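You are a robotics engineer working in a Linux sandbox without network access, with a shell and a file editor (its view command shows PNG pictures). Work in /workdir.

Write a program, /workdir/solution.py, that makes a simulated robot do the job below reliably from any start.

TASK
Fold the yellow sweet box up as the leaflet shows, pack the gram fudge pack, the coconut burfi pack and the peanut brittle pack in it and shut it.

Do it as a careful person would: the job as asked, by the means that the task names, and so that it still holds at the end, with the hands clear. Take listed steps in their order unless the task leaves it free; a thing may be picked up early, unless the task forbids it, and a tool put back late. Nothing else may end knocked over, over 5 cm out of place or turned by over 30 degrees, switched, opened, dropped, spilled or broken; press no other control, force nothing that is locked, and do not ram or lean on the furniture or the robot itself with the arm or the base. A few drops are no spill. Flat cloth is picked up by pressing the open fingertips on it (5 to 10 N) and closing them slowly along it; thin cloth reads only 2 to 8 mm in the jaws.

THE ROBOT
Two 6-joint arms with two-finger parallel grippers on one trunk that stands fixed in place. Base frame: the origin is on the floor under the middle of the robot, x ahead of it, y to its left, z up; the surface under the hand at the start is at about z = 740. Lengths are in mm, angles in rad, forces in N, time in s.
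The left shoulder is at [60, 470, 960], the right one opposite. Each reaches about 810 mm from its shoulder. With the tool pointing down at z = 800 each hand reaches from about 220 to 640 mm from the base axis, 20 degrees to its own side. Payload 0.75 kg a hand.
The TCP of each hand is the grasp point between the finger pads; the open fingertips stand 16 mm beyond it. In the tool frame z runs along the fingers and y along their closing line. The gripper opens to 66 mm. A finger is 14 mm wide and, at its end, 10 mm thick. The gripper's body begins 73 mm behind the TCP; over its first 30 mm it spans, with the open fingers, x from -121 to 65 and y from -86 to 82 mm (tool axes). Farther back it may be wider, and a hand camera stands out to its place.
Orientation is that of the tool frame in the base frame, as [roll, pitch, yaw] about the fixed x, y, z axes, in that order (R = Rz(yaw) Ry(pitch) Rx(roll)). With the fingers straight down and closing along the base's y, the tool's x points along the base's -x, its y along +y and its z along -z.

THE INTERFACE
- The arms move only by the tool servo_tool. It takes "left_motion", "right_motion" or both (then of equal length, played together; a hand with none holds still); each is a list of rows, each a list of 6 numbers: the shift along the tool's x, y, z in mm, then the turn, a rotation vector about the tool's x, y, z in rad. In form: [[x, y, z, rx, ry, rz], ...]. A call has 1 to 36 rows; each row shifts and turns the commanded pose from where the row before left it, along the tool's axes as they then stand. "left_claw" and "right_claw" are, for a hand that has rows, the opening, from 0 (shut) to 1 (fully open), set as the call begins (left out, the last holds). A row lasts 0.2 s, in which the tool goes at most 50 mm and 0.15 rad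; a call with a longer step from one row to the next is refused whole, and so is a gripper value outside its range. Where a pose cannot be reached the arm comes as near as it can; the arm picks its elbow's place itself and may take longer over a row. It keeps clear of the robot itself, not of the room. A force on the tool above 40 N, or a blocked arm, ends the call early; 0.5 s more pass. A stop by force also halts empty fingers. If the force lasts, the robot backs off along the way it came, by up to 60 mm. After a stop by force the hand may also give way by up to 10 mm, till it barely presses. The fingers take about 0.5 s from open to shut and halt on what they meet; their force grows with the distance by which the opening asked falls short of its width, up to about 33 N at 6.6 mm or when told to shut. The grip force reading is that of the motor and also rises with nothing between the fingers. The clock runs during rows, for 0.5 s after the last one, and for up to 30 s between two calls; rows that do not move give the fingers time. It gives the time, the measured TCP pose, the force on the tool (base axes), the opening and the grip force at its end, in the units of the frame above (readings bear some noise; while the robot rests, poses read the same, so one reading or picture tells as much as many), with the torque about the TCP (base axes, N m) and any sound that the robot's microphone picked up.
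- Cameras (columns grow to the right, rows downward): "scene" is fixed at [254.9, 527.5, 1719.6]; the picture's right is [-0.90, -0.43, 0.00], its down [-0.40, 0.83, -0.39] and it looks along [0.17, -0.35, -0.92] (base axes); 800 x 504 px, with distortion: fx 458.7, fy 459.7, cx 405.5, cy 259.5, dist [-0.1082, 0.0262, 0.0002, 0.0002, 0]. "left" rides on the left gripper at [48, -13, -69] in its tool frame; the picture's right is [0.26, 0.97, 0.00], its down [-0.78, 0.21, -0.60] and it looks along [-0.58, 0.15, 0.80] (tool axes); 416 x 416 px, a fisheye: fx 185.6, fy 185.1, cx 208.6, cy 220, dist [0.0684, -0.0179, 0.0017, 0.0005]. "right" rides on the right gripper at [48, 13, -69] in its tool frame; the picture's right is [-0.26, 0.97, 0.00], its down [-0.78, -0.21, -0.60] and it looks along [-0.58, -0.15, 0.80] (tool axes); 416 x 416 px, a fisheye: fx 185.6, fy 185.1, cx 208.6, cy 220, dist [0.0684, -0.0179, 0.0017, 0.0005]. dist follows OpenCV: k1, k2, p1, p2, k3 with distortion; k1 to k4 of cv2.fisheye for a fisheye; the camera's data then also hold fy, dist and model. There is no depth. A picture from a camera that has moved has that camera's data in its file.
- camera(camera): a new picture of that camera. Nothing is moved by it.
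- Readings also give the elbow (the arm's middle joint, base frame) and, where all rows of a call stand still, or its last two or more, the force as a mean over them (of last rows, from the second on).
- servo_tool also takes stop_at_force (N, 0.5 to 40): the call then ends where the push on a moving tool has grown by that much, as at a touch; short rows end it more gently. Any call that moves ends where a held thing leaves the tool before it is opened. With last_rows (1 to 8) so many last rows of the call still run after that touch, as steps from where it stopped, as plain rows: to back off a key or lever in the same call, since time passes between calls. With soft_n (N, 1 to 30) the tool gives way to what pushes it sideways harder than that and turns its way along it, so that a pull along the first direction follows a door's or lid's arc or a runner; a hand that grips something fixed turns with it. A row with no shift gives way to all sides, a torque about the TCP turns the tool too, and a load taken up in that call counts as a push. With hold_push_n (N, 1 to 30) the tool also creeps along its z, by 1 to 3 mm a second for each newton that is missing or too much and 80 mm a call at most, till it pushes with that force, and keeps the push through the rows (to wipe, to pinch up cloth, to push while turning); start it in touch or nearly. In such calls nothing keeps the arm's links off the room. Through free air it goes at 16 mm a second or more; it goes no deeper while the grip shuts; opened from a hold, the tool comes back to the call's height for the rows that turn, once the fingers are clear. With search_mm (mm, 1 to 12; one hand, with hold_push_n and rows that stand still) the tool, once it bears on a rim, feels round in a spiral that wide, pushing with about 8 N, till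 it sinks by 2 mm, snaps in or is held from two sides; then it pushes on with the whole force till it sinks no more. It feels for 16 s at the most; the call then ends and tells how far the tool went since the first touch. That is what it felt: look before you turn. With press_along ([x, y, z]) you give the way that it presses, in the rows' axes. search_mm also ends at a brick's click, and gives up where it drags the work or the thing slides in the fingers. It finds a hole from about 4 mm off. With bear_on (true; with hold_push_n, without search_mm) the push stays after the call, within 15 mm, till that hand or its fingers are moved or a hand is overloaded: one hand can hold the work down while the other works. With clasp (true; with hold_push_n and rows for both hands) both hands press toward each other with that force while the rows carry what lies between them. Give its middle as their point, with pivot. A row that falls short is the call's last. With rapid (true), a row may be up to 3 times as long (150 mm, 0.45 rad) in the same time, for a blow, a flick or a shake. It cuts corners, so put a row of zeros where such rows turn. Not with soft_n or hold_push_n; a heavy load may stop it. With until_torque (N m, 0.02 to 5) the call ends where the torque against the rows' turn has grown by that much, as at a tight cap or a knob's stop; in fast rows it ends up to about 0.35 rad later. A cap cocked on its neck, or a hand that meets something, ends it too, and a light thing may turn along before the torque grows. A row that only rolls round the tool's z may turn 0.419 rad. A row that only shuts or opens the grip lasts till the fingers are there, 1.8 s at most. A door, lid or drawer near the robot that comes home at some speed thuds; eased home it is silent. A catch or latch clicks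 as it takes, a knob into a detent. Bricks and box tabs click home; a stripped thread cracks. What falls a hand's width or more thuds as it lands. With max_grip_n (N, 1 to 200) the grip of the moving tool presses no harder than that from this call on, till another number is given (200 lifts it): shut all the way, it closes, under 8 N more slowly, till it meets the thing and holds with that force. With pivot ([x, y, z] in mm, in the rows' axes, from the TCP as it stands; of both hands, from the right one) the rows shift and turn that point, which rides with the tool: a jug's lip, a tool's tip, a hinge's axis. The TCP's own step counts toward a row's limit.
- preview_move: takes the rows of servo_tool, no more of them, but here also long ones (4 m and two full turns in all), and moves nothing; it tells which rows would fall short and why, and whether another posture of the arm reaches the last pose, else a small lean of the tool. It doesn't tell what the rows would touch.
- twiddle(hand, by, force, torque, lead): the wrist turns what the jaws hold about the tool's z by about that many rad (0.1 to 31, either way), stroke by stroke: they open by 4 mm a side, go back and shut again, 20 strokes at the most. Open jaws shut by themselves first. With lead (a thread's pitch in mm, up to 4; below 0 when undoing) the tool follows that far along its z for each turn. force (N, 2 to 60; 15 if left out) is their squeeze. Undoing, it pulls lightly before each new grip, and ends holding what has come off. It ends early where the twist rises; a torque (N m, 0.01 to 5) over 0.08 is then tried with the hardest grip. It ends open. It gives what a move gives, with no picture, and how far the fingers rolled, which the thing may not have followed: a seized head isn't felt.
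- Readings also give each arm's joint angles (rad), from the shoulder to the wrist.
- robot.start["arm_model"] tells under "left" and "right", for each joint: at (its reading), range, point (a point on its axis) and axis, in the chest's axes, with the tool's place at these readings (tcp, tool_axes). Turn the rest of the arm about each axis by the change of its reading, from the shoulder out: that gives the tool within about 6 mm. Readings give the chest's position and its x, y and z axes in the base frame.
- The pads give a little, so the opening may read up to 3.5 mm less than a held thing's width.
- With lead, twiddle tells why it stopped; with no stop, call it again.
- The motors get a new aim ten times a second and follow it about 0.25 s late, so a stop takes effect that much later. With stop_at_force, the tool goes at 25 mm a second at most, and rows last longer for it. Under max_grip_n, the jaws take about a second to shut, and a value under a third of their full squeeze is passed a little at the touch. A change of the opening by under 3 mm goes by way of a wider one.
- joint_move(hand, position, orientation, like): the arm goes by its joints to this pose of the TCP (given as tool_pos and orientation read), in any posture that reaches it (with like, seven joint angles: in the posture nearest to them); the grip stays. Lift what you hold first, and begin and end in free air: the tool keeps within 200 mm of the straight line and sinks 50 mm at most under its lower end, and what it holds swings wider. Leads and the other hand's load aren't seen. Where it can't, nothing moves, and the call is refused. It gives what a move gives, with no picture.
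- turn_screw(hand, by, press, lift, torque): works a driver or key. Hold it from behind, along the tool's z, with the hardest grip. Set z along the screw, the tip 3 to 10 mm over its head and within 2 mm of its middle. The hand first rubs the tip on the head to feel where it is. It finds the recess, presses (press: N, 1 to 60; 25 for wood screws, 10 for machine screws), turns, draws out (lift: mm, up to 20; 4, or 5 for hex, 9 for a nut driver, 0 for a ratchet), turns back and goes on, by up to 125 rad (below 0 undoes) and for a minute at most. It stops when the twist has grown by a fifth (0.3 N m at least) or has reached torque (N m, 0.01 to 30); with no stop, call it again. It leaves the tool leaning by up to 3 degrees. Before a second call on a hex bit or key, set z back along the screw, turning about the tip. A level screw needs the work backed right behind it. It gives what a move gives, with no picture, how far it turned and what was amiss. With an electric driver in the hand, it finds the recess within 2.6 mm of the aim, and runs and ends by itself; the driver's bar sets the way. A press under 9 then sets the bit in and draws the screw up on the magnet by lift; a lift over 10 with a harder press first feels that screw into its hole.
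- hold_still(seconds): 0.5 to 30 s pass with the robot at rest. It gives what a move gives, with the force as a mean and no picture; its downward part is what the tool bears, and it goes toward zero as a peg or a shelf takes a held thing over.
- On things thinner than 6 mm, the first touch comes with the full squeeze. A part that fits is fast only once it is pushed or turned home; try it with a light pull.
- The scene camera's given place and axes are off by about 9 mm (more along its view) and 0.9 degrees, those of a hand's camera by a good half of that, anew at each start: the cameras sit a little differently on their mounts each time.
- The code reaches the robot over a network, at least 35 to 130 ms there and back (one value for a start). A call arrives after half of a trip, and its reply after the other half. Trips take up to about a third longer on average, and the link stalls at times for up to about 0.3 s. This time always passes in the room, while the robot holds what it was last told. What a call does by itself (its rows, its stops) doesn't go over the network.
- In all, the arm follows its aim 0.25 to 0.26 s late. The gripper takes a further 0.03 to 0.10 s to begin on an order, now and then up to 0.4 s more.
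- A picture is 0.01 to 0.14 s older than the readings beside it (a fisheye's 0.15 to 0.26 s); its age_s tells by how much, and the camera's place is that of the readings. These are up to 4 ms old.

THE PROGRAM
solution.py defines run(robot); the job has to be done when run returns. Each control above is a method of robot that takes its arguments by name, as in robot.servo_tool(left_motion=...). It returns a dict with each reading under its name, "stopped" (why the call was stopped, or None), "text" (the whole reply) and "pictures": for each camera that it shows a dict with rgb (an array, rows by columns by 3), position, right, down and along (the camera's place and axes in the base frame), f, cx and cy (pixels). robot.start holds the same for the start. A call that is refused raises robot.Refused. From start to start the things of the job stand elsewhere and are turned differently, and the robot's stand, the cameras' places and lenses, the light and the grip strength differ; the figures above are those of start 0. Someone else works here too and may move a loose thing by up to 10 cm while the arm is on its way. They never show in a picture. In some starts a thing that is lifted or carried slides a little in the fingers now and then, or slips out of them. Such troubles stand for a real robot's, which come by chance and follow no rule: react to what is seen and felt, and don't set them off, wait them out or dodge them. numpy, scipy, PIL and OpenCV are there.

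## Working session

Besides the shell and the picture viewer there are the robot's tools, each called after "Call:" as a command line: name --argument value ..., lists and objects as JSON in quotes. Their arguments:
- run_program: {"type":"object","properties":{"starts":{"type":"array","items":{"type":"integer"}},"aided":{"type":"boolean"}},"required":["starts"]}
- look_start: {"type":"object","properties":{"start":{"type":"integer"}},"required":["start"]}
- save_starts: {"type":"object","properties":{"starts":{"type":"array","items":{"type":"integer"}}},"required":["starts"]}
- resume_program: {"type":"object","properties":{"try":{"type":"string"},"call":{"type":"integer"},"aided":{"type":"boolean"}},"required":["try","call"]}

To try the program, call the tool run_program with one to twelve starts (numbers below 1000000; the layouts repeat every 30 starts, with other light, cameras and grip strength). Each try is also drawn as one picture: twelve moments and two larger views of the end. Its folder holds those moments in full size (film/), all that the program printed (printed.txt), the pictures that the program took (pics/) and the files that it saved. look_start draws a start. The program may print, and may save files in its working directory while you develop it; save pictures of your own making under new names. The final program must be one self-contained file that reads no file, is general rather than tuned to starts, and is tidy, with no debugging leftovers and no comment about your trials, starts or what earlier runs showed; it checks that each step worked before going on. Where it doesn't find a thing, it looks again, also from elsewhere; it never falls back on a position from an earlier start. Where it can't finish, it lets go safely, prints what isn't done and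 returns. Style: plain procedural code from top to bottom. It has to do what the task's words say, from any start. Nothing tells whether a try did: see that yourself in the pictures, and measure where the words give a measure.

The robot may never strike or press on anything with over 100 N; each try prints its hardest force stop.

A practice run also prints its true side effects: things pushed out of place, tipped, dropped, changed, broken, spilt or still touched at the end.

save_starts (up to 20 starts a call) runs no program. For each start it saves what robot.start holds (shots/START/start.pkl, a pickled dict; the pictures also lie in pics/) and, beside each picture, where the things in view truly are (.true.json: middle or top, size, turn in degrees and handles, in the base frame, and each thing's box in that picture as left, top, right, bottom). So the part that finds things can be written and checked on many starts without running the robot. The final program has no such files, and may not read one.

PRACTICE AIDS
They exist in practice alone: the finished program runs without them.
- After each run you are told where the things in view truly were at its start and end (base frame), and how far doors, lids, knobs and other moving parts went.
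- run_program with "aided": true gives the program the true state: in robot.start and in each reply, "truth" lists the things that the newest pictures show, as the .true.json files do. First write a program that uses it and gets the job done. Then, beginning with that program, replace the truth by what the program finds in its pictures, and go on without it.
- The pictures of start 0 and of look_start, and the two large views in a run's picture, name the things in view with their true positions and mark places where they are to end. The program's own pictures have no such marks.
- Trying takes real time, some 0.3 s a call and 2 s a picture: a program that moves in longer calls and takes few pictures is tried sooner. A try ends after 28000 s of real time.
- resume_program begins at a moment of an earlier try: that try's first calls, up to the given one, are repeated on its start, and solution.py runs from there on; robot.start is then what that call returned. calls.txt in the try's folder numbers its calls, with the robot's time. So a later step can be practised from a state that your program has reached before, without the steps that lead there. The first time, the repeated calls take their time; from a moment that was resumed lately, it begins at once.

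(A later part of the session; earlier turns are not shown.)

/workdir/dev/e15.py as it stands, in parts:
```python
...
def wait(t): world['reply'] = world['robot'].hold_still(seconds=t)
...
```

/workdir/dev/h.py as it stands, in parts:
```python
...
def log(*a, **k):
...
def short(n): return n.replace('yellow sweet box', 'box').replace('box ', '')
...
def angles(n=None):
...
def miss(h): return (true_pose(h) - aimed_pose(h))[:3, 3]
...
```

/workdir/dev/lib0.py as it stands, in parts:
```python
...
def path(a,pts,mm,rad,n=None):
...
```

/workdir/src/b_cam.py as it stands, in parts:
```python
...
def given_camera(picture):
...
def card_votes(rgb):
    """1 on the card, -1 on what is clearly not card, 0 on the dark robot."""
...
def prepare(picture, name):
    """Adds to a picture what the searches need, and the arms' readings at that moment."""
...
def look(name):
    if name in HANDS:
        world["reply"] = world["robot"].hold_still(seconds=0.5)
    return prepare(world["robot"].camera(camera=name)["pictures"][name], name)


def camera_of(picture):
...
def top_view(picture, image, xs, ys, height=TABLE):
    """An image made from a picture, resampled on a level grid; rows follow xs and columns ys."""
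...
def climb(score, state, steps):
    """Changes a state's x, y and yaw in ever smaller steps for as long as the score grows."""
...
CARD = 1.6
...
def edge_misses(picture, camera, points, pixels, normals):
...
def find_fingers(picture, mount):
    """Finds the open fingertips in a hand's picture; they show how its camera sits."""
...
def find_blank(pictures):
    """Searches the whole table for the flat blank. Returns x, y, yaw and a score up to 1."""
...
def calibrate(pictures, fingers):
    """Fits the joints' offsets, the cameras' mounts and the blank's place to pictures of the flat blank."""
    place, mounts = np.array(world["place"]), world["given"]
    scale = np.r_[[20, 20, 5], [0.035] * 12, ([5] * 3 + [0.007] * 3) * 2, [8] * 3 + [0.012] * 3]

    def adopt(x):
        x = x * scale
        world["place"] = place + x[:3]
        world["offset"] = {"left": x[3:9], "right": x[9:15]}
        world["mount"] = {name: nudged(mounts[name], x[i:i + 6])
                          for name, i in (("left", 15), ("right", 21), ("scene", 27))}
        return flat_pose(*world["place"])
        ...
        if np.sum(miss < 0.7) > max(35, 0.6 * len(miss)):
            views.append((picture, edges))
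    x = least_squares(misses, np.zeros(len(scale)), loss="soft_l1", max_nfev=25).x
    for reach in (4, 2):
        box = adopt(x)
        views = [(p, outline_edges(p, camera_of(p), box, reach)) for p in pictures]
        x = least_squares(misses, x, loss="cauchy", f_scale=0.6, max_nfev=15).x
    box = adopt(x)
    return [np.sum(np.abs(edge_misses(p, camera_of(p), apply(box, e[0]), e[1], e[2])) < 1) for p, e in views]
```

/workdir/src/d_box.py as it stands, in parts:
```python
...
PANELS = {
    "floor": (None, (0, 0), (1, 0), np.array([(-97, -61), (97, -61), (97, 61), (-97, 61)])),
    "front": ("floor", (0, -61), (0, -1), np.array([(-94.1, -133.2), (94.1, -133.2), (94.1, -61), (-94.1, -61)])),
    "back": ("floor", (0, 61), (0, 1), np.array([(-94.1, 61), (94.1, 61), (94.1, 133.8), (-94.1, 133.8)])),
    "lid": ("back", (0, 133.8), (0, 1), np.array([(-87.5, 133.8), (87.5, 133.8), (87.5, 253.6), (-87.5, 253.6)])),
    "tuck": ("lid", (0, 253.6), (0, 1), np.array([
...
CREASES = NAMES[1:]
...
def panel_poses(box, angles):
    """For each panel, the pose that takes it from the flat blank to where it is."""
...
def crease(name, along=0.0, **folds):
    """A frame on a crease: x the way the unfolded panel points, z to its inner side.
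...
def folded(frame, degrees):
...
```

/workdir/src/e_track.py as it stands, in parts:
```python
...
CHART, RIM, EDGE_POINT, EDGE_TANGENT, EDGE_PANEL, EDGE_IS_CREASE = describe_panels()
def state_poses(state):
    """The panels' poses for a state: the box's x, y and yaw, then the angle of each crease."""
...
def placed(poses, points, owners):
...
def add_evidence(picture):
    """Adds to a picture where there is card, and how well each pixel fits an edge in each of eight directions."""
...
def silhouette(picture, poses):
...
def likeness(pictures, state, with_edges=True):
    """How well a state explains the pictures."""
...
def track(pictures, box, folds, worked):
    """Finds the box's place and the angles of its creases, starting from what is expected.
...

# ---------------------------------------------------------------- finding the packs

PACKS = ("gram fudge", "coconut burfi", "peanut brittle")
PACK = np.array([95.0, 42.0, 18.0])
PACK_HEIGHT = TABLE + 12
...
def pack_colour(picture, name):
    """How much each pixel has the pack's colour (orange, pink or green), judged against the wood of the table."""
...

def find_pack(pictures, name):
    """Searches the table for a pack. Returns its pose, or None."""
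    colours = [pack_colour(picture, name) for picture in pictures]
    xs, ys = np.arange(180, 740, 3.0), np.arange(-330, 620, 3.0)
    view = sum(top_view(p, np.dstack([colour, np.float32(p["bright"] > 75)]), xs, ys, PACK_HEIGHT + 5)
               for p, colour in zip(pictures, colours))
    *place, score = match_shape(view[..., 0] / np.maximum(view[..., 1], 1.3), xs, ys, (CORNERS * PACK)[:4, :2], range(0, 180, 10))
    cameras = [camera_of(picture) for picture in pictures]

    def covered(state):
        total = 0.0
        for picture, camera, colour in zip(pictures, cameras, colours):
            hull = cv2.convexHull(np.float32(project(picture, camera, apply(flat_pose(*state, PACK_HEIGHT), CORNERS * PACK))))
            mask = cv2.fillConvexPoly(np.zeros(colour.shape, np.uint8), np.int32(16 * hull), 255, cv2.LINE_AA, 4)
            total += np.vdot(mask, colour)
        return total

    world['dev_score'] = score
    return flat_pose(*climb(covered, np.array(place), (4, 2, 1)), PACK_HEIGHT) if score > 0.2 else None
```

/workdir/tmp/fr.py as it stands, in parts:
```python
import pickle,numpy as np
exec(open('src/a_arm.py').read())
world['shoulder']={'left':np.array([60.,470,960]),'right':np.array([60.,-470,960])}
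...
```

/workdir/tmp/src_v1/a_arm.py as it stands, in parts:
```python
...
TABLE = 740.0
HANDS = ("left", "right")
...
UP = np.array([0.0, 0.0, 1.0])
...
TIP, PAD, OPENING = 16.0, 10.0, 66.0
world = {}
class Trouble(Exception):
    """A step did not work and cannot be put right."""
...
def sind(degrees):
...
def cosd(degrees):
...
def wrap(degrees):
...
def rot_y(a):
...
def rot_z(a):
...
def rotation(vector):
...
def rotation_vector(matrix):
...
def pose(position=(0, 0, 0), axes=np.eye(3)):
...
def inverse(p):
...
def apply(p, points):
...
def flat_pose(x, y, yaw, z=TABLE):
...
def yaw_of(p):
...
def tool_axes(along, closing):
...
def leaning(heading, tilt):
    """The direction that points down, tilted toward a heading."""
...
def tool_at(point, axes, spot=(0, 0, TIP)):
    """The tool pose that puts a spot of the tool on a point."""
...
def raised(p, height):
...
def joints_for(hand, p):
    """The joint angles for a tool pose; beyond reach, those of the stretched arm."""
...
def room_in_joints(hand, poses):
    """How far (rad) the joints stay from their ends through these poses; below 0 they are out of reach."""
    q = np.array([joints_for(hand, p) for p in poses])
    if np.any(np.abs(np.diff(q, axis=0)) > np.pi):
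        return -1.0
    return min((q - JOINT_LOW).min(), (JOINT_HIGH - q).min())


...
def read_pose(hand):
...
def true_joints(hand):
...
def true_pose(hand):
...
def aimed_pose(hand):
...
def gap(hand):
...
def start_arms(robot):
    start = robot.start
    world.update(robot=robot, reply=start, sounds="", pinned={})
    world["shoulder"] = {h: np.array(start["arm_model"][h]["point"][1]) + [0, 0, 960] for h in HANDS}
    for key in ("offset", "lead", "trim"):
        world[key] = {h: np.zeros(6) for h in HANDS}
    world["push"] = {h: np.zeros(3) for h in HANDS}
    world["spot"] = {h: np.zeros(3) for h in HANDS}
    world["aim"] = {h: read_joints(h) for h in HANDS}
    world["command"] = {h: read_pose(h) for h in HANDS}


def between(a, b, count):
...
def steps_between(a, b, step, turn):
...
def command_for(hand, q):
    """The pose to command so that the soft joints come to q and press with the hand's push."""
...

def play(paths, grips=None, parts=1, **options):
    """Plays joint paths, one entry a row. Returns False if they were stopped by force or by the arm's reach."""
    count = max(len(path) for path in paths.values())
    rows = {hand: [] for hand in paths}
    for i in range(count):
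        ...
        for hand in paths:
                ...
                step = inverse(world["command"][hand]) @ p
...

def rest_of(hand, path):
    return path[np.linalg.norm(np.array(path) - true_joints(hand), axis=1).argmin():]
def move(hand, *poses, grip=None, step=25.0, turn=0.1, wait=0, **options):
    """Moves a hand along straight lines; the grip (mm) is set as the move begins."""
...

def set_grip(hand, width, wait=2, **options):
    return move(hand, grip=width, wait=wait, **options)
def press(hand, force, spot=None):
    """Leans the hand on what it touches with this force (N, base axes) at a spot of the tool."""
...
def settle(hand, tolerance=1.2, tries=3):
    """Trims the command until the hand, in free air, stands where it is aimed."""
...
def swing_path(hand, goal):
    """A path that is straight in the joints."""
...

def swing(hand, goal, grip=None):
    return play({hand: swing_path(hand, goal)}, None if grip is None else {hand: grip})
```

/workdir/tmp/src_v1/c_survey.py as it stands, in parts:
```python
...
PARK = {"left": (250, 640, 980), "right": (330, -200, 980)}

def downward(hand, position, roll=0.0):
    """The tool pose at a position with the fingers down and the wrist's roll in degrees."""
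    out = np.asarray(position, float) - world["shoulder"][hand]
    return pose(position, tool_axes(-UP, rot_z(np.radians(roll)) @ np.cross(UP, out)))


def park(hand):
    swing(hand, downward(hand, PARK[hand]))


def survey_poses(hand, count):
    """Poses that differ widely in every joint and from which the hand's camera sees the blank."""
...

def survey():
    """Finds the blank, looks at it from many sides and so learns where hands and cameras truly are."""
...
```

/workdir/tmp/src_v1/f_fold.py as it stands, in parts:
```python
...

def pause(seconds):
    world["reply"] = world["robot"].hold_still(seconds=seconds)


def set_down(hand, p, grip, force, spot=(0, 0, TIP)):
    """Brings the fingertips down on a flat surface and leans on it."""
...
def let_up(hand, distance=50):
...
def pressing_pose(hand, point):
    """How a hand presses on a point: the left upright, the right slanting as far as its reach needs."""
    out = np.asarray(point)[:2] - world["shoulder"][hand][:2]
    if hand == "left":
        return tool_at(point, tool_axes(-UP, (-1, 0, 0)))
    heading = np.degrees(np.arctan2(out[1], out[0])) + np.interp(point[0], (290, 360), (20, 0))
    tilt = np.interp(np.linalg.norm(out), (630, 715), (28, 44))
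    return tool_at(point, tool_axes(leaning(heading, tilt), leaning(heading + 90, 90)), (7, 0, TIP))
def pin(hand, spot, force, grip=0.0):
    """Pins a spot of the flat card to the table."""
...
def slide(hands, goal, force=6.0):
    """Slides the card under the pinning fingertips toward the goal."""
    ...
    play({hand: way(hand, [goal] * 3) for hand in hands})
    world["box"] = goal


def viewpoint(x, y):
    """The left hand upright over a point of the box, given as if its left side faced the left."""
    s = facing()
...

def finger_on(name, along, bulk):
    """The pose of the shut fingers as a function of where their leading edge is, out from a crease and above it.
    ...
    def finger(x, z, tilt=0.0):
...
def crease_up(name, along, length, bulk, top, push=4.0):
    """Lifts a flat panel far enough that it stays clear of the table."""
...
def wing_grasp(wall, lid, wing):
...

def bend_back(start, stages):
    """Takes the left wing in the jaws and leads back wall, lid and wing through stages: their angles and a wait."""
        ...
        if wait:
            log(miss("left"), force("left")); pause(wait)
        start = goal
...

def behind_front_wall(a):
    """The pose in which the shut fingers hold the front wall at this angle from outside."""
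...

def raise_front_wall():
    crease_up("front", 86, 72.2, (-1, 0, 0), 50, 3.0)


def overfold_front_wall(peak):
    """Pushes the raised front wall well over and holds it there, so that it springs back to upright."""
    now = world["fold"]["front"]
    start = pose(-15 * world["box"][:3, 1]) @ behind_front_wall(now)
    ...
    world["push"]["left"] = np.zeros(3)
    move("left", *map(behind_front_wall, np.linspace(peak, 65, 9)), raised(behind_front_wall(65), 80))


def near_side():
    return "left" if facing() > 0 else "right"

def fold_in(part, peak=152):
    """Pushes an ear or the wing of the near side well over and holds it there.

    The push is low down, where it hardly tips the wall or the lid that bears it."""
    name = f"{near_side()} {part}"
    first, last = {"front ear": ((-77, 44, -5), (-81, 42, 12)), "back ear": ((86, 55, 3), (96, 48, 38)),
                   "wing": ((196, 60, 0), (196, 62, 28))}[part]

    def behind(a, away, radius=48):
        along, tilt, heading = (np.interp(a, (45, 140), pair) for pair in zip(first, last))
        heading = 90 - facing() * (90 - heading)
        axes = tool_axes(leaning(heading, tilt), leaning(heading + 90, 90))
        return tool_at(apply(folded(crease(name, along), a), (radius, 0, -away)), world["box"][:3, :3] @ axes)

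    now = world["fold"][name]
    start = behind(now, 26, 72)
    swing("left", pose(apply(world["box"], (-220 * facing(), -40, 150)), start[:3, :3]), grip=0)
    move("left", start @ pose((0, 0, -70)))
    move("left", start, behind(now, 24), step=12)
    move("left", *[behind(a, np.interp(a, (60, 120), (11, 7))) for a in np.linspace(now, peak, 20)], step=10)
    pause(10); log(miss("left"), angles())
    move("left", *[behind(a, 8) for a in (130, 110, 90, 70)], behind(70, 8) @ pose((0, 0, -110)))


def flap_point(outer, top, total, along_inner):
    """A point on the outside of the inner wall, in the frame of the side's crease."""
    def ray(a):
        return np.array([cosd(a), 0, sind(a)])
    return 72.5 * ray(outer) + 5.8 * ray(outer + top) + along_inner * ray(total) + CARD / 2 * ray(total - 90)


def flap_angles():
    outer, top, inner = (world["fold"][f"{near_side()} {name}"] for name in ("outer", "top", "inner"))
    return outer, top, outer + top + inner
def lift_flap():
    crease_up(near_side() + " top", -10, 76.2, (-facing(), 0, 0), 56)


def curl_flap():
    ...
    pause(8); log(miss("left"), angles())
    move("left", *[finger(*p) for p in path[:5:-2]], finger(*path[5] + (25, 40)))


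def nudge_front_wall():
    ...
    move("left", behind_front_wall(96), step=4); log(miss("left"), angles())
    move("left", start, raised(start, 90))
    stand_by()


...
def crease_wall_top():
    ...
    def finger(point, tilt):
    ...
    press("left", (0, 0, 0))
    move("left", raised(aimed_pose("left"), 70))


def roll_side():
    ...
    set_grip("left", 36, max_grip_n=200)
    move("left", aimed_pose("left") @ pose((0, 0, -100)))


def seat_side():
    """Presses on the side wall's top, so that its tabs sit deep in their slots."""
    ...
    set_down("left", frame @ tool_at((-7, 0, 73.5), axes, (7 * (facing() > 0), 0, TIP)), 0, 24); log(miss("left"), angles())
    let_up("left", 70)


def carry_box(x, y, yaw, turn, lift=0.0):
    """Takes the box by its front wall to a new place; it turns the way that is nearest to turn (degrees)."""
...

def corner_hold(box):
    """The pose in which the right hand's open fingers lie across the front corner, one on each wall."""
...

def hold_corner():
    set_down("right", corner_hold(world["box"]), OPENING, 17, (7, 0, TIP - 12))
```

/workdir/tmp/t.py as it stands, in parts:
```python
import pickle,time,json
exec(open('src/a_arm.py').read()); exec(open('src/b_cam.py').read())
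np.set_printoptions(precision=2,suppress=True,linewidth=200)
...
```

```bash
cd /workdir && python3 - <<'E'
import re
# ---------- arm
s=open('src/a_arm.py').read()
s=s.replace('''    q = np.array([joints_for(hand, p) for p in poses])
    if np.any''','''    q = np.array([joints_for(hand, p) for p in poses]) - world["offset"][hand]
    if np.any''')
a=s.index('def play('); b=s.index('def rest_of')
s=s[:a]+'''def play(paths, grips=None, parts=1, carrying=False, **options):
    """Plays joint paths, one entry a row. Returns False if they were cut short."""
    count = max(len(path) for path in paths.values())
    rows = {hand: [] for hand in paths}
    for i in range(count):
        goals = {h: command_for(h, path[min(i, len(path) - 1)]) for h, path in paths.items()}
        pieces = max(parts, *(steps_between(world["command"][h], goals[h], 48.0, 0.145) for h in paths))
        for hand in paths:
            for p in between(world["command"][hand], goals[hand], pieces):
                step = inverse(world["command"][hand]) @ p
                rows[hand].append(np.r_[step[:3, 3], rotation_vector(step[:3, :3])].tolist())
                world["command"][hand] = p
    for first in range(0, max(len(r) for r in rows.values()), 36):
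        call = {hand + "_motion": rows[hand][first:first + 36] for hand in paths}
        for hand, width in (grips or {}).items():
            call[hand + "_claw"] = float(np.clip(width / OPENING, 0, 1))
        note(world["robot"].servo_tool(**call, **options))
        if world["reply"]["stopped"] or any("out of reach" in key for key in world["reply"]):
            return recover(paths, grips, carrying)
    return True


def note(reply):
    world["reply"] = reply
    world["clicks"] += str(reply.get("heard", "")).count("click")


def recover(paths, grips, carrying):
    """A stop leaves both hands slack. A hand that was not at fault presses again, and after a harmless stop all goes on."""
    why = str(world["reply"]["stopped"])
    world["command"] = {hand: read_pose(hand) for hand in HANDS}
    idle = [hand for hand in HANDS if hand not in paths]
    overloaded = [hand for hand in idle if hand + " hand" in why and np.linalg.norm(world["push"][hand]) > 8]
    for hand in overloaded:
        world["push"][hand] = 0.8 * world["push"][hand]
    if overloaded or ("left the tool" in why and not carrying):
        return play({hand: rest_of(hand, paths.get(hand, [world["aim"][hand]])) for hand in HANDS}, grips, 3, carrying)
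    for hand in HANDS:
        if hand in paths or not world["push"][hand].any():
            world["aim"][hand] = true_joints(hand)
            world["lead"][hand], world["trim"][hand], world["push"][hand] = np.zeros(6), np.zeros(6), np.zeros(3)
    for hand in idle:
        if world["push"][hand].any():
            play({hand: [world["aim"][hand]]}, parts=6)
    return False


'''+s[b:]
s=s.replace('reply=start, sounds="", pinned={})','reply=start, clicks=0, pinned={})')
s=s.replace('''def set_grip(''','''def pause(seconds):
    note(world["robot"].hold_still(seconds=seconds))


def set_grip(''')
s=s.replace('''def swing(hand, goal, grip=None):
    return play({hand: swing_path(hand, goal)}, None if grip is None else {hand: grip})''','''def swing(hand, goal, grip=None, carrying=False):
    return play({hand: swing_path(hand, goal)}, None if grip is None else {hand: grip}, carrying=carrying)''')
open('src/a_arm.py','w').write(s)
s=open('src/b_cam.py').read()
s=s.replace('world["reply"] = world["robot"].hold_still(seconds=0.5)','pause(0.5)')
open('src/b_cam.py','w').write(s)

# ---------- survey
s=open('src/c_survey.py').read()
s=s.replace('''def downward(hand, position, roll=0.0):
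    """The tool pose at a position with the fingers down and the wrist's roll in degrees."""
    out = np.asarray(position, float) - world["shoulder"][hand]
    return pose(position, tool_axes(-UP, rot_z(np.radians(roll)) @ np.cross(UP, out)))


def park(hand):
    swing(hand, downward(hand, PARK[hand]))
''','''def downward(hand, position, tilt=0.0):
    """The tool pose at a position with the fingers down, tilted away from the shoulder."""
    heading = heading_from(hand, position)
    return pose(position, tool_axes(leaning(heading, tilt), leaning(heading + 90, 90)))


def heading_from(hand, point):
    return np.degrees(np.arctan2(*(np.asarray(point)[:2] - world["shoulder"][hand][:2])[::-1]))


def distance_from(hand, point):
    return np.linalg.norm(np.asarray(point)[:2] - world["shoulder"][hand][:2])


def park(hand):
    swing(hand, downward(hand, PARK[hand]), grip=OPENING)
''')
a=s.index('def survey():')
s=s[:a]+'''def search_blank(pictures):
    """Finds the flat blank; where these pictures do not show it, looks from above with the left hand."""
    for position in (None, (380, 330, 1080), (430, 200, 1080)):
        if position:
            swing("left", downward("left", position))
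            pictures = [look("left"), look("scene")]
        *place, score = find_blank(pictures)
        if score > 0.6:
            return np.array(place)
    raise Trouble("the flat box was not found")


def survey():
    """Finds the blank, looks at it from many sides and so learns where hands and cameras truly are."""
    start = {name: prepare(picture, name) for name, picture in world["robot"].start["pictures"].items()}
    world["given"] = {h: inverse(read_pose(h)) @ given_camera(start[h]) for h in HANDS}
    world["given"]["scene"] = given_camera(start["scene"])
    world["mount"], fingers = dict(world["given"]), []
    for hand in HANDS:
        shift, edges = find_fingers(start[hand], world["given"][hand])
        world["mount"][hand] = pose(shift) @ world["given"][hand]
        fingers.append((start[hand], edges))
    for _ in range(3):
        swing("left", downward("left", (370, 380, 1070)))
        pictures = [look("left")]
        play({hand: swing_path(hand, downward(hand, PARK[hand])) for hand in HANDS})
        pictures.append(look("scene"))
        world["place"] = search_blank(pictures)
        for hand, count in (("left", 8), ("right", 6)):
            for p in survey_poses(hand, count):
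                swing(hand, p)
                pictures.append(look(hand))
            park(hand)
        if card_has_moved(pictures[1], look("scene")):
            continue
        fits = calibrate(pictures, fingers)
        if all(fits.count(hand) >= 4 for hand in HANDS):
            world["aim"] = {hand: true_joints(hand) for hand in HANDS}
            world.update(box=flat_pose(*world["place"]), fold=dict.fromkeys(CREASES, 0.0), locked=set(CREASES))
            return
    raise Trouble("the cameras could not be matched with the flat box")


def card_has_moved(before, after):
    """Whether the card has moved between two pictures of the scene camera."""
    votes = [top_view(p, card_votes(p["smooth"]), np.arange(100, 800, 3.0), np.arange(-100, 700, 3.0)) for p in (before, after)]
    return np.sum(cv2.erode(np.uint8(votes[0] * votes[1] < -0.9), np.ones((2, 2)))) > 60
'''
open('src/c_survey.py','w').write(s)
s=open('src/b_cam.py').read()
s=s.replace('''    """Fits the joints' offsets, the cameras' mounts and the blank's place to pictures of the flat blank."""''','''    """Fits the joints' offsets, the cameras' mounts and the blank's place to pictures of the flat blank.

    Returns the camera's name for each picture that fits well."""''')
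s=s.replace('''    return [np.sum(np.abs(edge_misses(p, camera_of(p), apply(box, e[0]), e[1], e[2])) < 1) for p, e in views]''','''    return [p["name"] for p, e in views if np.sum(np.abs(edge_misses(p, camera_of(p), apply(box, e[0]), *e[1:])) < 1) > 35]''')
open('src/b_cam.py','w').write(s)

# ---------- tracker additions
s=open('src/e_track.py').read()
s=s.replace('''

# ---------------------------------------------------------------- finding the packs''','''

def agreement(pictures, state):
    """The share of the box, as modelled and as seen, on which model and pictures agree."""
    both = either = 1
    for picture in pictures:
        mask = silhouette(picture, state_poses(state)) > 0
        near = cv2.dilate(np.uint8(mask), np.ones((41, 41))) > 0
        both += np.sum(mask & (picture["votes"] > 0))
        either += np.sum(mask & (picture["votes"] != 0) | near & (picture["votes"] > 0))
    return both / either if both > 3000 else 0.0


def search_box(pictures, state):
    """Looks for the box all round the place where it should have been."""
    shifts = np.stack(np.meshgrid(*[np.arange(-120, 121, 40)] * 2, np.arange(-180, 180, 20)), -1).reshape(-1, 3)
    states = sorted((np.r_[state[:3] + shift, state[3:]] for shift in shifts), key=lambda s: -likeness(pictures, s, False))
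    states = [climb(lambda s: likeness(pictures, s, False), s, (16, 5)) for s in states[:6]]
    return flat_pose(*max(states, key=lambda s: likeness(pictures, s))[:3])


def facing():
    """1 while the box's lid is away from the robot, -1 when the box is turned round."""
    return 1.0 if world["box"][0, 1] > 0 else -1.0


def named(part):
    """A panel's full name; without a side, that on the side of the left hand."""
    return part if part in PANELS else ("left " if facing() > 0 else "right ") + part


def angle(part):
    return world["fold"][named(part)]


def viewpoint(x, y, z, inward, lidward):
    """The left hand over a point of the box, given as if the box's left side faced it, and tilted by two angles."""
    yaw = np.clip(wrap(yaw_of(world["box"]) + 90 * (1 - facing())), -118, -62)
    frame = flat_pose(*np.clip(world["box"][:2, 3], (300, 150), (490, 440)), yaw)
    along = (np.tan(np.radians(inward)), facing() * np.tan(np.radians(lidward)), -1)
    return frame @ tool_at((x, facing() * y, z), tool_axes(along, (0, -1, 0)))


def stand_by():
    swing("left", viewpoint(-85, -75, 200, 0, 15), grip=OPENING)


def look_round(higher):
    """Pictures of the box from above and from its side."""
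    flat = angle("back") < 30
    stand_by()
    pictures = []
    for p in (viewpoint(-70, 40 if flat else -75, 205 + higher, 8, 17), viewpoint(-205, 110 if flat else 20, 180 + higher, 33, 0)):
        swing("left", p, grip=OPENING)
        pictures.append(add_evidence(look("left")))
    stand_by()
    return pictures


def observe(**expected):
    """Looks at the box and notes its place and angles. Names the creases just worked on and their expected angles."""
    worked = {named(name.replace("_", " ")): a for name, a in expected.items()}
    world["locked"] -= set(worked)
    before = dict(world["fold"])
    world["fold"].update(worked)
    for higher in (0, 40, 70):
        pictures, box = look_round(higher), world["box"]
        state = track(pictures, box, before, worked)
        if agreement(pictures, state) < 0.8:
            other = track(pictures, search_box(pictures, state), before, worked)
            state = max(state, other, key=lambda s: agreement(pictures, s))
        if agreement(pictures, state) > 0.6:
            world.update(box=flat_pose(*state[:3]), fold=dict(zip(CREASES, state[3:])))
            if agreement(pictures, state) > 0.75 and np.linalg.norm((world["box"] - box)[:2, 3]) < 60:
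                return pictures
    raise Trouble("the box is no longer recognised")


# ---------------------------------------------------------------- finding the packs''')
s=s.replace('''def find_pack(pictures, name):
    """Searches the table for a pack. Returns its pose, or None."""
    colours = [pack_colour(picture, name) for picture in pictures]
    xs, ys = np.arange(180, 740, 3.0), np.arange(-330, 620, 3.0)
    view = sum(top_view(p, np.dstack([colour, np.float32(p["bright"] > 75)]), xs, ys, PACK_HEIGHT + 5)
               for p, colour in zip(pictures, colours))
''','''def find_pack(pictures, name, near=None):
    """Searches the table, or the part of it near a pose, for a pack. Returns its pose, or None."""
    colours = [pack_colour(picture, name) for picture in pictures]
    xs, ys = np.arange(180, 740, 3.0), np.arange(-330, 620, 3.0)
    if near is not None:
        xs, ys = near[:2, 3:] + np.arange(-150, 150, 3.0)
    view = sum(top_view(p, np.dstack([colour, np.float32((p["bright"] > 75) & (p["yellow"] < 0.45))]), xs, ys, PACK_HEIGHT + 5)
               for p, colour in zip(pictures, colours))
''')
s=s.replace("    world['dev_score'] = score\n","")
s+='''

def find_packs(names):
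    """Looks over the table, from one place after another, until these packs are found."""
    pictures = [look("scene")]
    for hand, positions in (("right", [(380, -150, 1000), (450, -260, 1000)]), ("left", [(340, 170, 1040), (330, 400, 1080)])):
        for position in positions:
            swing(hand, downward(hand, position, 18 * (hand == "right")), grip=OPENING)
            pictures.append(look(hand))
        if hand == "right":
            park(hand)
        found = {name: find_pack(pictures, name) for name in names}
        if all(pack is not None for pack in found.values()):
            return found
    raise Trouble("a pack was not found")
'''
open('src/e_track.py','w').write(s)

# ---------- folding ops
s=open('src/f_fold.py').read()
s=re.sub(r'; log\(.*','',s); s=re.sub(r'\n *log\("shut".*','',s); s=s.replace('log(miss("left"), force("left")); ','')
def cut(s,a,b,new=''):
    i=s.index(a); j=s.index(b,i) if b else len(s); return s[:i]+new+s[j:]
s=cut(s,'def pause(','def set_down')
s=cut(s,'def viewpoint(','def finger_on')
s=cut(s,'def near_side():','def fold_in')
s=cut(s,'    out = np.asarray(point)[:2]','    if hand == "left":')
s=s.replace('np.degrees(np.arctan2(out[1], out[0])) + np.interp','heading_from(hand, point) + np.interp').replace('np.interp(np.linalg.norm(out), (630, 715), (28, 44))','np.interp(distance_from(hand, point), (630, 725), (28, 46))')
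s=s.replace('''    world["box"] = goal

''','''    world["box"] = goal
    for hand in hands:
        let_up(hand, 120 if hand == "left" else 20)

''')
s=cut(s,'def bend_back(','def behind_front_wall','''def lift_wing():
    crease_up("left wing", 205, 64.4, (0, 1, 0), 42)
    observe(wing=30)


def lead_back_wall(stages):
    """Takes the left wing in the jaws and leads back wall, lid and wing through stages: their angles and a wait."""
    start = (angle("back"), angle("lid"), max(angle("wing"), 52 - 1.3 * angle("back")))
    aside = apply(world["box"], (-185, 20, 160))
    swing("left", pose(aside, wing_grasp(*start)[:3, :3]), grip=46)
    move("left", wing_grasp(*start) @ pose((0, 0, -75)), wing_grasp(*start) @ pose((0, 0, -50)))
    settle("left")
    move("left", wing_grasp(*start), step=8)
    set_grip("left", 0)
    for *goal, wait in stages if gap("left") > 0.9 else ():
        count = int(np.abs(np.subtract(goal, start)).max() / 4) + 2
        move("left", *[wing_grasp(*turns) for turns in np.linspace(start, goal, count)[1:]])
        if wait:
            pause(wait)
        start = goal
    set_grip("left", 46)
    clear = aimed_pose("left") @ pose((0, 0, -75))
    move("left", clear, pose(aside, clear[:3, :3]))


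def overfold_back_wall():
    """Folds the back wall well over and holds it there, so that it springs back to upright."""
    rising = [stage for stage in ((45, 0, 40, 0), (90, -10, 15, 0)) if stage[0] > angle("back") + 20]
    lead_back_wall(rising + [(140, -28, -28, 0), (155, -38, -38, 3), (161, -41, -41, 3), (167, -44, -42, 8),
                             (120, -15, -20, 0), (90, 8, 5, 0)])
    observe(back=89, lid=0, wing=-8, left_back_ear=-36, right_back_ear=-36)


def nudge_back_wall():
    lead_back_wall([(98, 0, angle("wing"), 2)])
    observe(back=88)


''')
s=s.replace('''def raise_front_wall():
    crease_up("front", 86, 72.2, (-1, 0, 0), 50, 3.0)


def overfold_front_wall(peak):''','''def lift_front_wall():
    crease_up("front", 86, 72.2, (-1, 0, 0), 50, 3.0)
    observe(front=15)


def overfold_front_wall(peak=162):''')
s=s.replace('''raised(behind_front_wall(65), 80))
''','''raised(behind_front_wall(65), 80))
    observe(front=90, left_front_ear=-20, right_front_ear=-20)
''')
s=cut(s,'def fold_in(','def flap_point','''def fold_in(part, peak=152):
    """Pushes an ear or a wing well over and holds it there.

    The push is low down, where it hardly tips the wall or the lid that bears it. The hand's place along the
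    crease, its tilt and its heading go from a first to a last value."""
    name = named(part)
    first, last, reach = {"front ear": ((-77, 44, -5), (-81, 42, 12), 44), "back ear": ((86, 55, 3), (96, 48, 38), 48),
                          "wing": ((196, 60, 0), (196, 62, 28), 48)}.get(part, ((200, 45, 90), (200, 45, 90), 48))

    def behind(a, away, radius=reach):
        along, tilt, heading = (np.interp(a, (45, 140), pair) for pair in zip(first, last))
        heading = 90 - facing() * (90 - heading)
        axes = tool_axes(leaning(heading, tilt), leaning(heading + 90, 90))
        return tool_at(apply(folded(crease(name, along), a), (radius, 0, -away)), world["box"][:3, :3] @ axes)

    now = min(angle(part), 80)
    start = behind(now, 26, 72)
    if part != name:
        swing("left", pose(apply(world["box"], (-220 * facing(), -40, 150)), start[:3, :3]), grip=0)
        move("left", start @ pose((0, 0, -70)))
    else:
        swing("left", start @ pose((0, 0, -70)), grip=0)
    move("left", start, behind(now, 24), step=12)
    move("left", *[behind(a, np.interp(a, (60, 120), (11, 7))) for a in np.linspace(now, peak, 20)], step=10)
    pause(10)
    way_back = [behind(a, 8, reach - 2) for a in (130, 110, 90, 70)]
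    move("left", *way_back, way_back[-1] @ pose((0, 0, -110)))
    observe(**{name: 90})


''')
s=s.replace('''(world["fold"][f"{near_side()} {name}"] for name in ("outer", "top", "inner"))''','''map(angle, ("outer", "top", "inner"))''')
s=re.sub(r'near_side\(\) \+ " (\w+)"',r'named("\1")',s)
s=s.replace('world["fold"]["front"]','angle("front")')
s=s.replace('''(-facing(), 0, 0), 56)
''','''(-facing(), 0, 0), 56)
    observe(outer=2, inner=30)
''')
s=s.replace('''finger(*path[5] + (25, 40)))
''','''finger(*path[5] + (25, 40)))
    observe(outer=45, inner=37)
''')
s=s.replace('''    move("left", start, raised(start, 90))
    stand_by()
''','''    move("left", start, raised(start, 90))
    observe(front=90)
''')
s=s.replace('''    move("left", raised(aimed_pose("left"), 70))
''','''    move("left", raised(aimed_pose("left"), 70))
    observe(outer=51, top=36, inner=38)
''')
s=s.replace('''    move("left", aimed_pose("left") @ pose((0, 0, -100)))
''','''    move("left", aimed_pose("left") @ pose((0, 0, -100)))
    observe(outer=90, top=82, inner=98)
''')
s=s.replace('def seat_side():','def seat_side(force):').replace('''0, 24)
    let_up("left", 70)
''','''0, force)
    let_up("left", 70)
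    observe(top=90, inner=90)
''')
s=cut(s,'def carry_box(','def corner_hold','''def carry_box(goal, turn):
    """Takes the box by its front wall to a new place; it turns the way that is nearest to turn (degrees)."""
    here, lift = world["box"], 20
    turn += wrap(yaw_of(goal) - yaw_of(here) - turn)
    (x0, x1), (y0, y1) = np.array([here[:2, 3], goal[:2, 3]]).T
    boxes = [flat_pose(np.interp(t, (0, 0.3, 0.7, 1), (x0, max(x1, 365), max(x1, 365), x1)),
                       np.interp(t, (0, 0.1, 0.5, 1), (y0, y0 + lift, y0 + lift, y1)),
                       yaw_of(here) + t * turn, TABLE + lift) for t in np.linspace(0, 1, 31)]
    wall = inverse(here) @ folded(crease("front"), angle("front"))
    grasps = [wall @ tool_at((45, 0, 0), tool_axes((-1, 0, 0), (0, 0, s))) for s in (1, -1)]
    grasp = max(grasps, key=lambda g: room_in_joints("left", [box @ g for box in boxes]))
    swing("left", raised(here @ grasp, 110), grip=40)
    move("left", raised(here @ grasp, 45))
    settle("left")
    move("left", here @ grasp, step=10)
    set_grip("left", 0)
    if gap("left") > 0.9:
        if move("left", *[box @ grasp for box in boxes], goal @ grasp, step=12, carrying=True):
            settle("left")
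        there = true_pose("left") @ inverse(grasp)
        world["box"] = flat_pose(*there[:2, 3], yaw_of(there))
    set_grip("left", 40)
    move("left", raised(aimed_pose("left"), 110))
    observe()


''')
s=cut(s,'def hold_corner',None,'''def hold_corner():
    """Leans the right hand on the corner; where that makes it slide and tip the box, it goes back by as much."""
    goal = corner_hold(world["box"])
    set_down("right", goal, OPENING, 14, (7, 0, TIP - 12))
    slip = (true_pose("right") - goal)[:3, 3] * (1, 1, 0)
    move("right", pose(-slip) @ goal, step=2)
''')
open('src/f_fold.py','w').write(s)
E
cat > src/g_pack.py <<'E'


# ---------------------------------------------------------------- packing

HOLD = 56.0


def pack_grasp(tilt=0, shift=22, skew=0, side=0):
    """The tool pose on a pack, in the pack's frame; the hand leans along the pack, and a little across it if it must."""
    axes = rotation(leaning(skew, 90) * np.radians(side)) @ tool_axes(leaning(skew, tilt), leaning(skew + 90, 90))
    return tool_at((shift, 0, -4 + HOLD / 2 * abs(sind(side))), axes, (7, 0, TIP))


def both_ways(pack):
    return pack, pack @ pose(axes=rot_z(np.pi))


def within_reach(hand, grasp, room=0.04):
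    return room_in_joints(hand, [grasp, raised(grasp, 60), grasp @ pose((0, 0, -90))]) > room


def rest_place(hand):
    """Where a hand waits on its way between the tray and the box."""
    return downward(hand, apply(world["box"], (150, -130, 220)) if hand == "left" else PARK[hand])


def holding(hand):
    return PACK[2] - 6 < gap(hand) < PACK[1] + 6


def take(hand, name, pack, grasp):
    """Goes to a pack, looks where it is by now, takes it and lifts it. Returns whether it is in the jaws."""
    swing(hand, rest_place(hand))
    swing(hand, pack @ grasp @ pose((0, 0, -90)), grip=HOLD + 4)
    world["packs"][name] = seen = find_pack([look(hand)], name, pack)
    if seen is None or np.linalg.norm((seen - pack)[:2, 3]) > 25:
        return False
    goal = max(both_ways(seen), key=lambda p: p[:, 0] @ pack[:, 0]) @ grasp
    if not within_reach(hand, goal, 0):
        return False
    move(hand, goal @ pose((0, 0, -35)))
    settle(hand)
    if move(hand, goal, step=8):
        set_grip(hand, 0)
    move(hand, raised(goal, 60), step=15, carrying=True)
    world["packs"][name] = None
    return holding(hand)


def bring_nearer(name, spot):
    """Moves a pack to a spot on the table where the left hand can take it upright."""
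    options = sorted(((tilt / 48 + abs(side) / 4 + abs(skew) / 10 - shift / 24, tilt, shift, skew, side)
                      for tilt in range(0, 49, 6) for shift in (0, -12, -24)
                      for skew in (0, -15, 15) for side in (0, -6, 6, -12, 12)))
    for _, tilt, shift, skew, side in options:
        grasp = pack_grasp(tilt, shift, skew, side)
        for hand in HANDS:
            there = flat_pose(*spot, heading_from(hand, spot) + 25 * (hand == "left"), TABLE + PACK[2] / 2)
            release = there @ pack_grasp(tilt, shift)
            for pack in both_ways(world["packs"][name]):
                if within_reach(hand, pack @ grasp, 0.02) and within_reach(hand, release, 0.01):
                    if take(hand, name, pack, grasp) and swing(hand, raised(release, 60), carrying=True):
                        move(hand, raised(release, 15))
                        settle(hand)
                        move(hand, release, step=5)
                        set_grip(hand, HOLD + 4)
                        move(hand, release @ pose((0, 0, -90)))
                        world["packs"][name] = there
                    swing(hand, rest_place(hand), grip=OPENING)
                    return
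    raise Trouble(f"the {name} pack lies out of reach")


def in_slot(slot, x, height):
    """The tool pose that holds a pack over the box's floor, leaning away from the side wall and the lid."""
    lean = rot_y(np.radians(-15 * slot)) @ rot_z(-np.pi / 2)
    return world["box"] @ pose((x, -3, CARD + PACK[2] / 2 + height), lean) @ pack_grasp(-4)


def put_in(name, slot):
    """Puts a pack in the box on the left (-1), on the right (1) or between the two. Returns False if it is too far."""
    above = in_slot(0, 0, 100)
    aside = pose(apply(world["box"], (40, -90, 150)), above[:3, :3])
    packs = [pack for pack in both_ways(world["packs"][name]) if within_reach("left", pack @ pack_grasp())]
    if not packs:
        return False
    pack = min(packs, key=lambda p: np.abs(joints_for("left", p @ pack_grasp()) - joints_for("left", above)).max())
    if take("left", name, pack, pack_grasp()):
        swing("left", aside)
        move("left", above)
        if holding("left"):
            move("left", in_slot(slot, 30 * slot, 50), in_slot(slot, 47 * slot, 28), step=12)
            settle("left")
            move("left", in_slot(slot, 51 * slot, 8 if slot else 17), step=5)
            set_grip("left", PACK[1] + 8)
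            move("left", in_slot(slot, 42 * slot, 40), above, step=12)
        move("left", aside)
    else:
        swing("left", rest_place("left"), grip=OPENING)
    return True


def lies_in_box(pack):
    return pack is not None and np.all(np.abs((inverse(world["box"]) @ pack)[:2, 3]) < (88, 52))


# ---------------------------------------------------------------- shutting

def bend_tuck(peak=105):
    """Takes the tuck flap by its edge and folds it square; the spring left in it will hold the lid shut."""
    now = angle("tuck")

    def grasp(a):
        return folded(crease("tuck"), a) @ tool_at((48, 0, 0), tool_axes((-1, 0, 0), -UP), (0, 0, 7))

    move("left", raised(aimed_pose("left"), 100))
    swing("left", grasp(now) @ pose((0, 0, -55)), grip=46)
    settle("left")
    move("left", grasp(now), step=8)
    set_grip("left", 0)
    if gap("left") > 0.9:
        move("left", *map(grasp, np.linspace(now, peak, 22)))
        pause(3)
        move("left", *map(grasp, np.linspace(peak, 58, 9)))
    set_grip("left", 46)
    move("left", aimed_pose("left") @ pose((0, 0, -90)))
    observe(tuck=46, lid=3)


def shut_lid(bent=114):
    """One finger bends the tuck flap in, the other lies on the lid, and together they lead both into the box."""
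    frame = crease("lid", 0, back=90)
    frame[:3, 3] = crease("lid")[:3, 3]
    start = angle("lid") + angle("back") - 90

    def on_tuck(lid, tuck):
        return apply(folded(folded(np.eye(4), lid) @ pose((119.8, 0, 0)), tuck), (43, 0, -CARD / 2))

    def fork(point, lean, width):
        axes = rot_y(-np.radians(lean)) @ tool_axes((-1, 0, 0), (0, 0, -1))
        return frame @ tool_at(point, axes, (0, -width / 2, TIP))

    closed = fork((CARD / 2, 0, 62 + OPENING + 8), 0, OPENING)
    if start < 68:
        way = [fork(on_tuck(start, a) + (PAD * max(0, cosd(a)), 0, 0), 0, OPENING)
               for a in np.linspace(angle("tuck"), bent, 12)]
        move("left", raised(aimed_pose("left"), 80))
        swing("left", raised(way[0], 45), grip=OPENING)
        move("left", raised(way[0], 15))
        settle("left")
        move("left", *way, step=6)
        for lid in np.linspace(start, 72, 9):
            lean = np.interp(lid, (min(start, 50), 58, 72), (0, 20, 30))
            point = on_tuck(lid, bent)
            width = (apply(inverse(folded(np.eye(4), lid)), point)[2] + CARD / 2) / cosd(lid - lean)
            move("left", fork(point, lean, width), grip=width, step=8)
    else:
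        swing("left", raised(closed, 70), grip=OPENING)
    move("left", raised(closed, 12), grip=OPENING, step=6)
    move("left", raised(closed, -3), step=4)
    press("left", -4 * UP, (0, OPENING / 2, TIP))
    pause(10)
    let_up("left", 90)
    observe(lid=90, tuck=90)
E
cat > src/h_job.py <<'E'


# ---------------------------------------------------------------- where to work

FLAP_SPOT = (225, 0)
RIGHT_SPOTS = ((215, 30), (215, -30), (135, 30), (125, 95), (125, -95))
HOME = flat_pose(400, 340, -65)


def footprint(box, **folds):
    """Points on the outline of the parts of the box that are low enough to touch the tray."""
    points = placed(panel_poses(box, [folds.get(name, world["fold"][name]) for name in CREASES]), *RIM)
    return points[points[:, 2] < TABLE + 25]


def tray_gap(points):
    """How far these points stay from the tray, which reaches a little beyond the packs as they first lay."""
    return min((np.abs(apply(inverse(pack), points)[:, :2]) - (70, 45)).max(1).min() for pack in world["tray"])


def plan_places():
    """A near place for raising the back wall and a far one for the front wall, clear of the tray and in reach."""
    def places(y, yaw):
        return flat_pose(np.clip(world["place"][0], 315, 345 + 2.5 * (yaw + 87)), y, yaw), flat_pose(438, y, yaw)

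    def cost(option):
        near, far = places(*option)
        room = min(tray_gap(footprint(near)), *(tray_gap(footprint(box, back=90)) for box in between(near, far, 2)))
        stretch = distance_from("right", apply(far, (*FLAP_SPOT, 0)))
        return max(0, 10 - room) + 2 * max(0, stretch - 705) + 0.4 * abs(option[1] + 87) + 0.05 * abs(option[0] - 315)

    return places(*min(((y, yaw) for y in range(300, 430, 5) for yaw in (-87, -91, -95, -99)), key=cost))


def turned_place():
    """A place for the box turned round, with its finished side in reach of the right hand."""
    def cost(box):
        return (3 * max(0, 14 - tray_gap(footprint(box))) + 500 * max(0, 0.06 - room_in_joints("right", [corner_hold(box)]))
                + 0.1 * np.linalg.norm(box[:2, 3] - (360, 210)))

    return min((flat_pose(x, y, 65) for x in range(330, 371, 5) for y in range(200, 281, 5)), key=cost)


def free_spot():
    """A spot on the table, clear of tray and box, that both hands reach."""
    def cost(spot):
        to_box = np.linalg.norm(footprint(world["box"])[:, :2] - spot, axis=1).min()
        return (3 * max(0, 65 - tray_gap([(*spot, TABLE)])) + max(0, 115 - to_box)
                + 0.3 * max(distance_from("left", spot) + 120, distance_from("right", spot)))

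    return min(((x, y) for x in range(int(max(310, world["place"][0] - 100)), 500, 10) for y in range(-20, 200, 10)), key=cost)


def is_at(goal, tolerance=(12, 12, 5)):
    return np.all(np.abs([*(world["box"] - goal)[:2, 3], wrap(yaw_of(world["box"]) - yaw_of(goal))]) < tolerance)


def slide_toward(goal):
    """Slides the box toward a place with both hands, as far as the right one reaches.

    Where it reaches no part of the card, the left hand alone first shifts the box."""
    def plan(box):
        """How many tenths of the way both hands can go, and with which spot under the right one."""
        way = [box] + between(box, goal, 10)
        clear = [tray_gap(footprint(b)) > min(0, tray_gap(footprint(goal))) - 8 for b in way]

        def tenths(spot):
            points = [apply(b, (*spot, CARD)) for b in way]
            good = [free and p[0] > 305 and room_in_joints("right", [pressing_pose("right", p)]) > 0
                    for free, p in zip(clear, points)]
            return (good + [False]).index(False) - 1

        spot = max(RIGHT_SPOTS if flat else RIGHT_SPOTS[:2], key=tenths)
        return tenths(spot), spot, way

    let_go_of_box()
    here, flat = world["box"], angle("back") < 30
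    count, spot, way = plan(here)
    if count >= 3:
        pin("right", spot, 7)
        pin("left", (0, 190) if flat else (60, -55), 7)
        slide(HANDS, way[count])
    else:
        shifts = [(x - here[0, 3], y - here[1, 3], 0) for x in goal[0, 3] + np.arange(-20, 41, 20) for y in range(240, 420, 20)]
        shift = max(shifts, key=lambda s: plan(pose(s) @ here)[0] - np.linalg.norm(s) / 100)
        pin("left", (0, 190) if flat else (60, -55), 7)
        slide(["left"], pose(shift) @ here)
    observe()


def let_go_of_box():
    if world["push"]["right"].any():
        let_up("right", 30)


def hold_box():
    """Makes sure that the right hand holds the box down: by the flat right side, or later by the finished corner."""
    for _ in range(3):
        if facing() > 0:
            goal, tolerance = pressing_pose("right", apply(world["box"], (*FLAP_SPOT, CARD))), 22
        else:
            goal, tolerance = corner_hold(world["box"]), 13
        if world["push"]["right"].any() and np.linalg.norm((true_pose("right") - goal)[:3, 3]) < tolerance:
            return
        let_go_of_box()
        if facing() > 0:
            pin("right", FLAP_SPOT, 17, OPENING)
        else:
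            hold_corner()
        observe()


# ---------------------------------------------------------------- the job

def repeat(action, until, tries=3, held=True):
    """Does something until it has worked. Returns whether it has."""
    for _ in range(tries):
        if held and not until():
            hold_box()
        if until():
            return True
        action()
    return until()


def require(worked, complaint):
    if not worked:
        raise Trouble(complaint)


def move_box(goal, tolerance):
    repeat(lambda: slide_toward(goal), lambda: is_at(goal, tolerance), 5, held=False)
    require(is_at(goal, 2 * np.array(tolerance)), "the box could not be slid to where the hands reach it")


def turn_box(goal, turn):
    let_go_of_box()
    park("right")
    start = yaw_of(world["box"])
    require(repeat(lambda: carry_box(goal, turn - wrap(yaw_of(world["box"]) - start - turn / 2) - turn / 2),
                   lambda: is_at(goal, (14, 14, 8)), 4, held=False), "the box could not be turned round")


def raise_walls():
    near, far = plan_places()
    move_box(near, (12, 12, 5))
    for _ in range(4):
        if angle("back") < 15:
            require(repeat(lift_wing, lambda: angle("wing") > 18, 4), "the lid could not be lifted off the table")
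        if repeat(overfold_back_wall, lambda: angle("back") > 85, 1):
            break
    require(angle("back") > 76, "the back wall does not stay up")
    for _ in range(4):
        move_box(far, (14 if angle("front") < 30 else 25, 14, 7))
        repeat(lift_front_wall, lambda: angle("front") > 7, 1)
        if angle("front") > 7 and repeat(overfold_front_wall, lambda: angle("front") > 84, 1):
            break
    require(angle("front") > 76, "the front wall does not stay up")
    move_box(far, (30, 20, 10))


def fold_side():
    """Folds the near side: its ears in, its outer wall up, its inner wall over and down into the slots, and its wing."""
    def stands():
        return angle("outer") > 83 and flap_angles()[2] > 252

    for ear in ("back ear", "front ear", "back ear"):
        require(repeat(lambda: fold_in(ear), lambda: angle(ear) > 68), f"the {named(ear)} does not stay folded")
    if facing() > 0:
        repeat(nudge_back_wall, lambda: angle("back") > 80, 1)
    clicks = world["clicks"]
    for _ in range(4):
        require(repeat(lift_flap, lambda: flap_angles()[2] > 15, 4), "a side could not be lifted off the table")
        require(repeat(curl_flap, lambda: angle("outer") > 33 and flap_angles()[2] > 60), "a side could not be raised")
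        if facing() > 0:
            repeat(nudge_front_wall, lambda: angle("front") > 86, 1)
        repeat(crease_wall_top, stands, 1)
        if repeat(roll_side, stands, 1):
            for force in (22, 26):
                repeat(lambda: seat_side(force), lambda: force > 22 and (world["clicks"] > clicks or not stands()), 1)
        if stands():
            break
    require(stands(), "a side wall does not stay folded")
    world["locked"] |= {named(part) for part in ("outer", "top", "inner", "front ear", "back ear")}
    repeat(lambda: fold_in("wing", 155), lambda: angle("wing") > 85, 2)


def fold_box():
    survey()
    world["packs"] = find_packs(PACKS)
    world["tray"] = list(world["packs"].values())
    observe()
    raise_walls()
    fold_side()
    turn_box(turned_place(), -180)
    fold_side()
    turn_box(HOME, 180)


def pack_box():
    for name, slot in zip(PACKS, (-1, 1, 0)):
        for _ in range(8):
            if world["packs"][name] is None:
                world["packs"][name] = find_pack(observe(), name, world["box"])
            if world["packs"][name] is None:
                world["packs"].update(find_packs([name]))
            if lies_in_box(world["packs"][name]):
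                break
            if not put_in(name, slot):
                bring_nearer(name, free_spot())
        require(lies_in_box(world["packs"][name]), f"the {name} pack could not be put in the box")


def shut_box():
    for _ in range(4):
        if angle("lid") < 25:
            for wing in ("left wing", "right wing"):
                repeat(lambda: fold_in(wing, 145), lambda: angle(wing) > 85, 2, held=False)
            require(repeat(bend_tuck, lambda: angle("tuck") > 30, held=False), "the tuck flap does not stay bent")
        shut_lid()
        if angle("lid") + angle("back") > 174:
            return
    raise Trouble("the lid does not stay shut")


def clear_hands():
    """Lets go of everything and parks both hands."""
    for hand in HANDS:
        press(hand, (0, 0, 0))
        set_grip(hand, OPENING, max_grip_n=200)
        for clear in (raised(aimed_pose(hand), 90), aimed_pose(hand) @ pose((0, 0, -60))):
            if room_in_joints(hand, between(aimed_pose(hand), clear, 4)) > 0:
                move(hand, clear)
                break
        park(hand)


def run(robot):
    start_arms(robot)
    steps = [("folding the box", fold_box), ("packing it", pack_box), ("shutting it", shut_box)]
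    try:
        while steps:
            steps[0][1]()
            steps.pop(0)
    except (Trouble, robot.Refused) as trouble:
        print(f"Not done: {', '.join(text for text, _ in steps)}, because {trouble}.")
    clear_hands()
E
grep -n "log(\|near_side\|miss(" src/*.py
```

```text
src/b_cam.py:204:    contrast = np.log((sample(red, pixels + 2 * normals) + 25) / (sample(red, pixels - 2 * normals) + 25))
src/e_track.py:61:                   shade=np.log(picture["smooth"][..., 1] + 15), edges=[])
src/e_track.py:251:        return np.log((rgb[..., ::2] + 10) / (rgb[..., 1:2] + 10))
```

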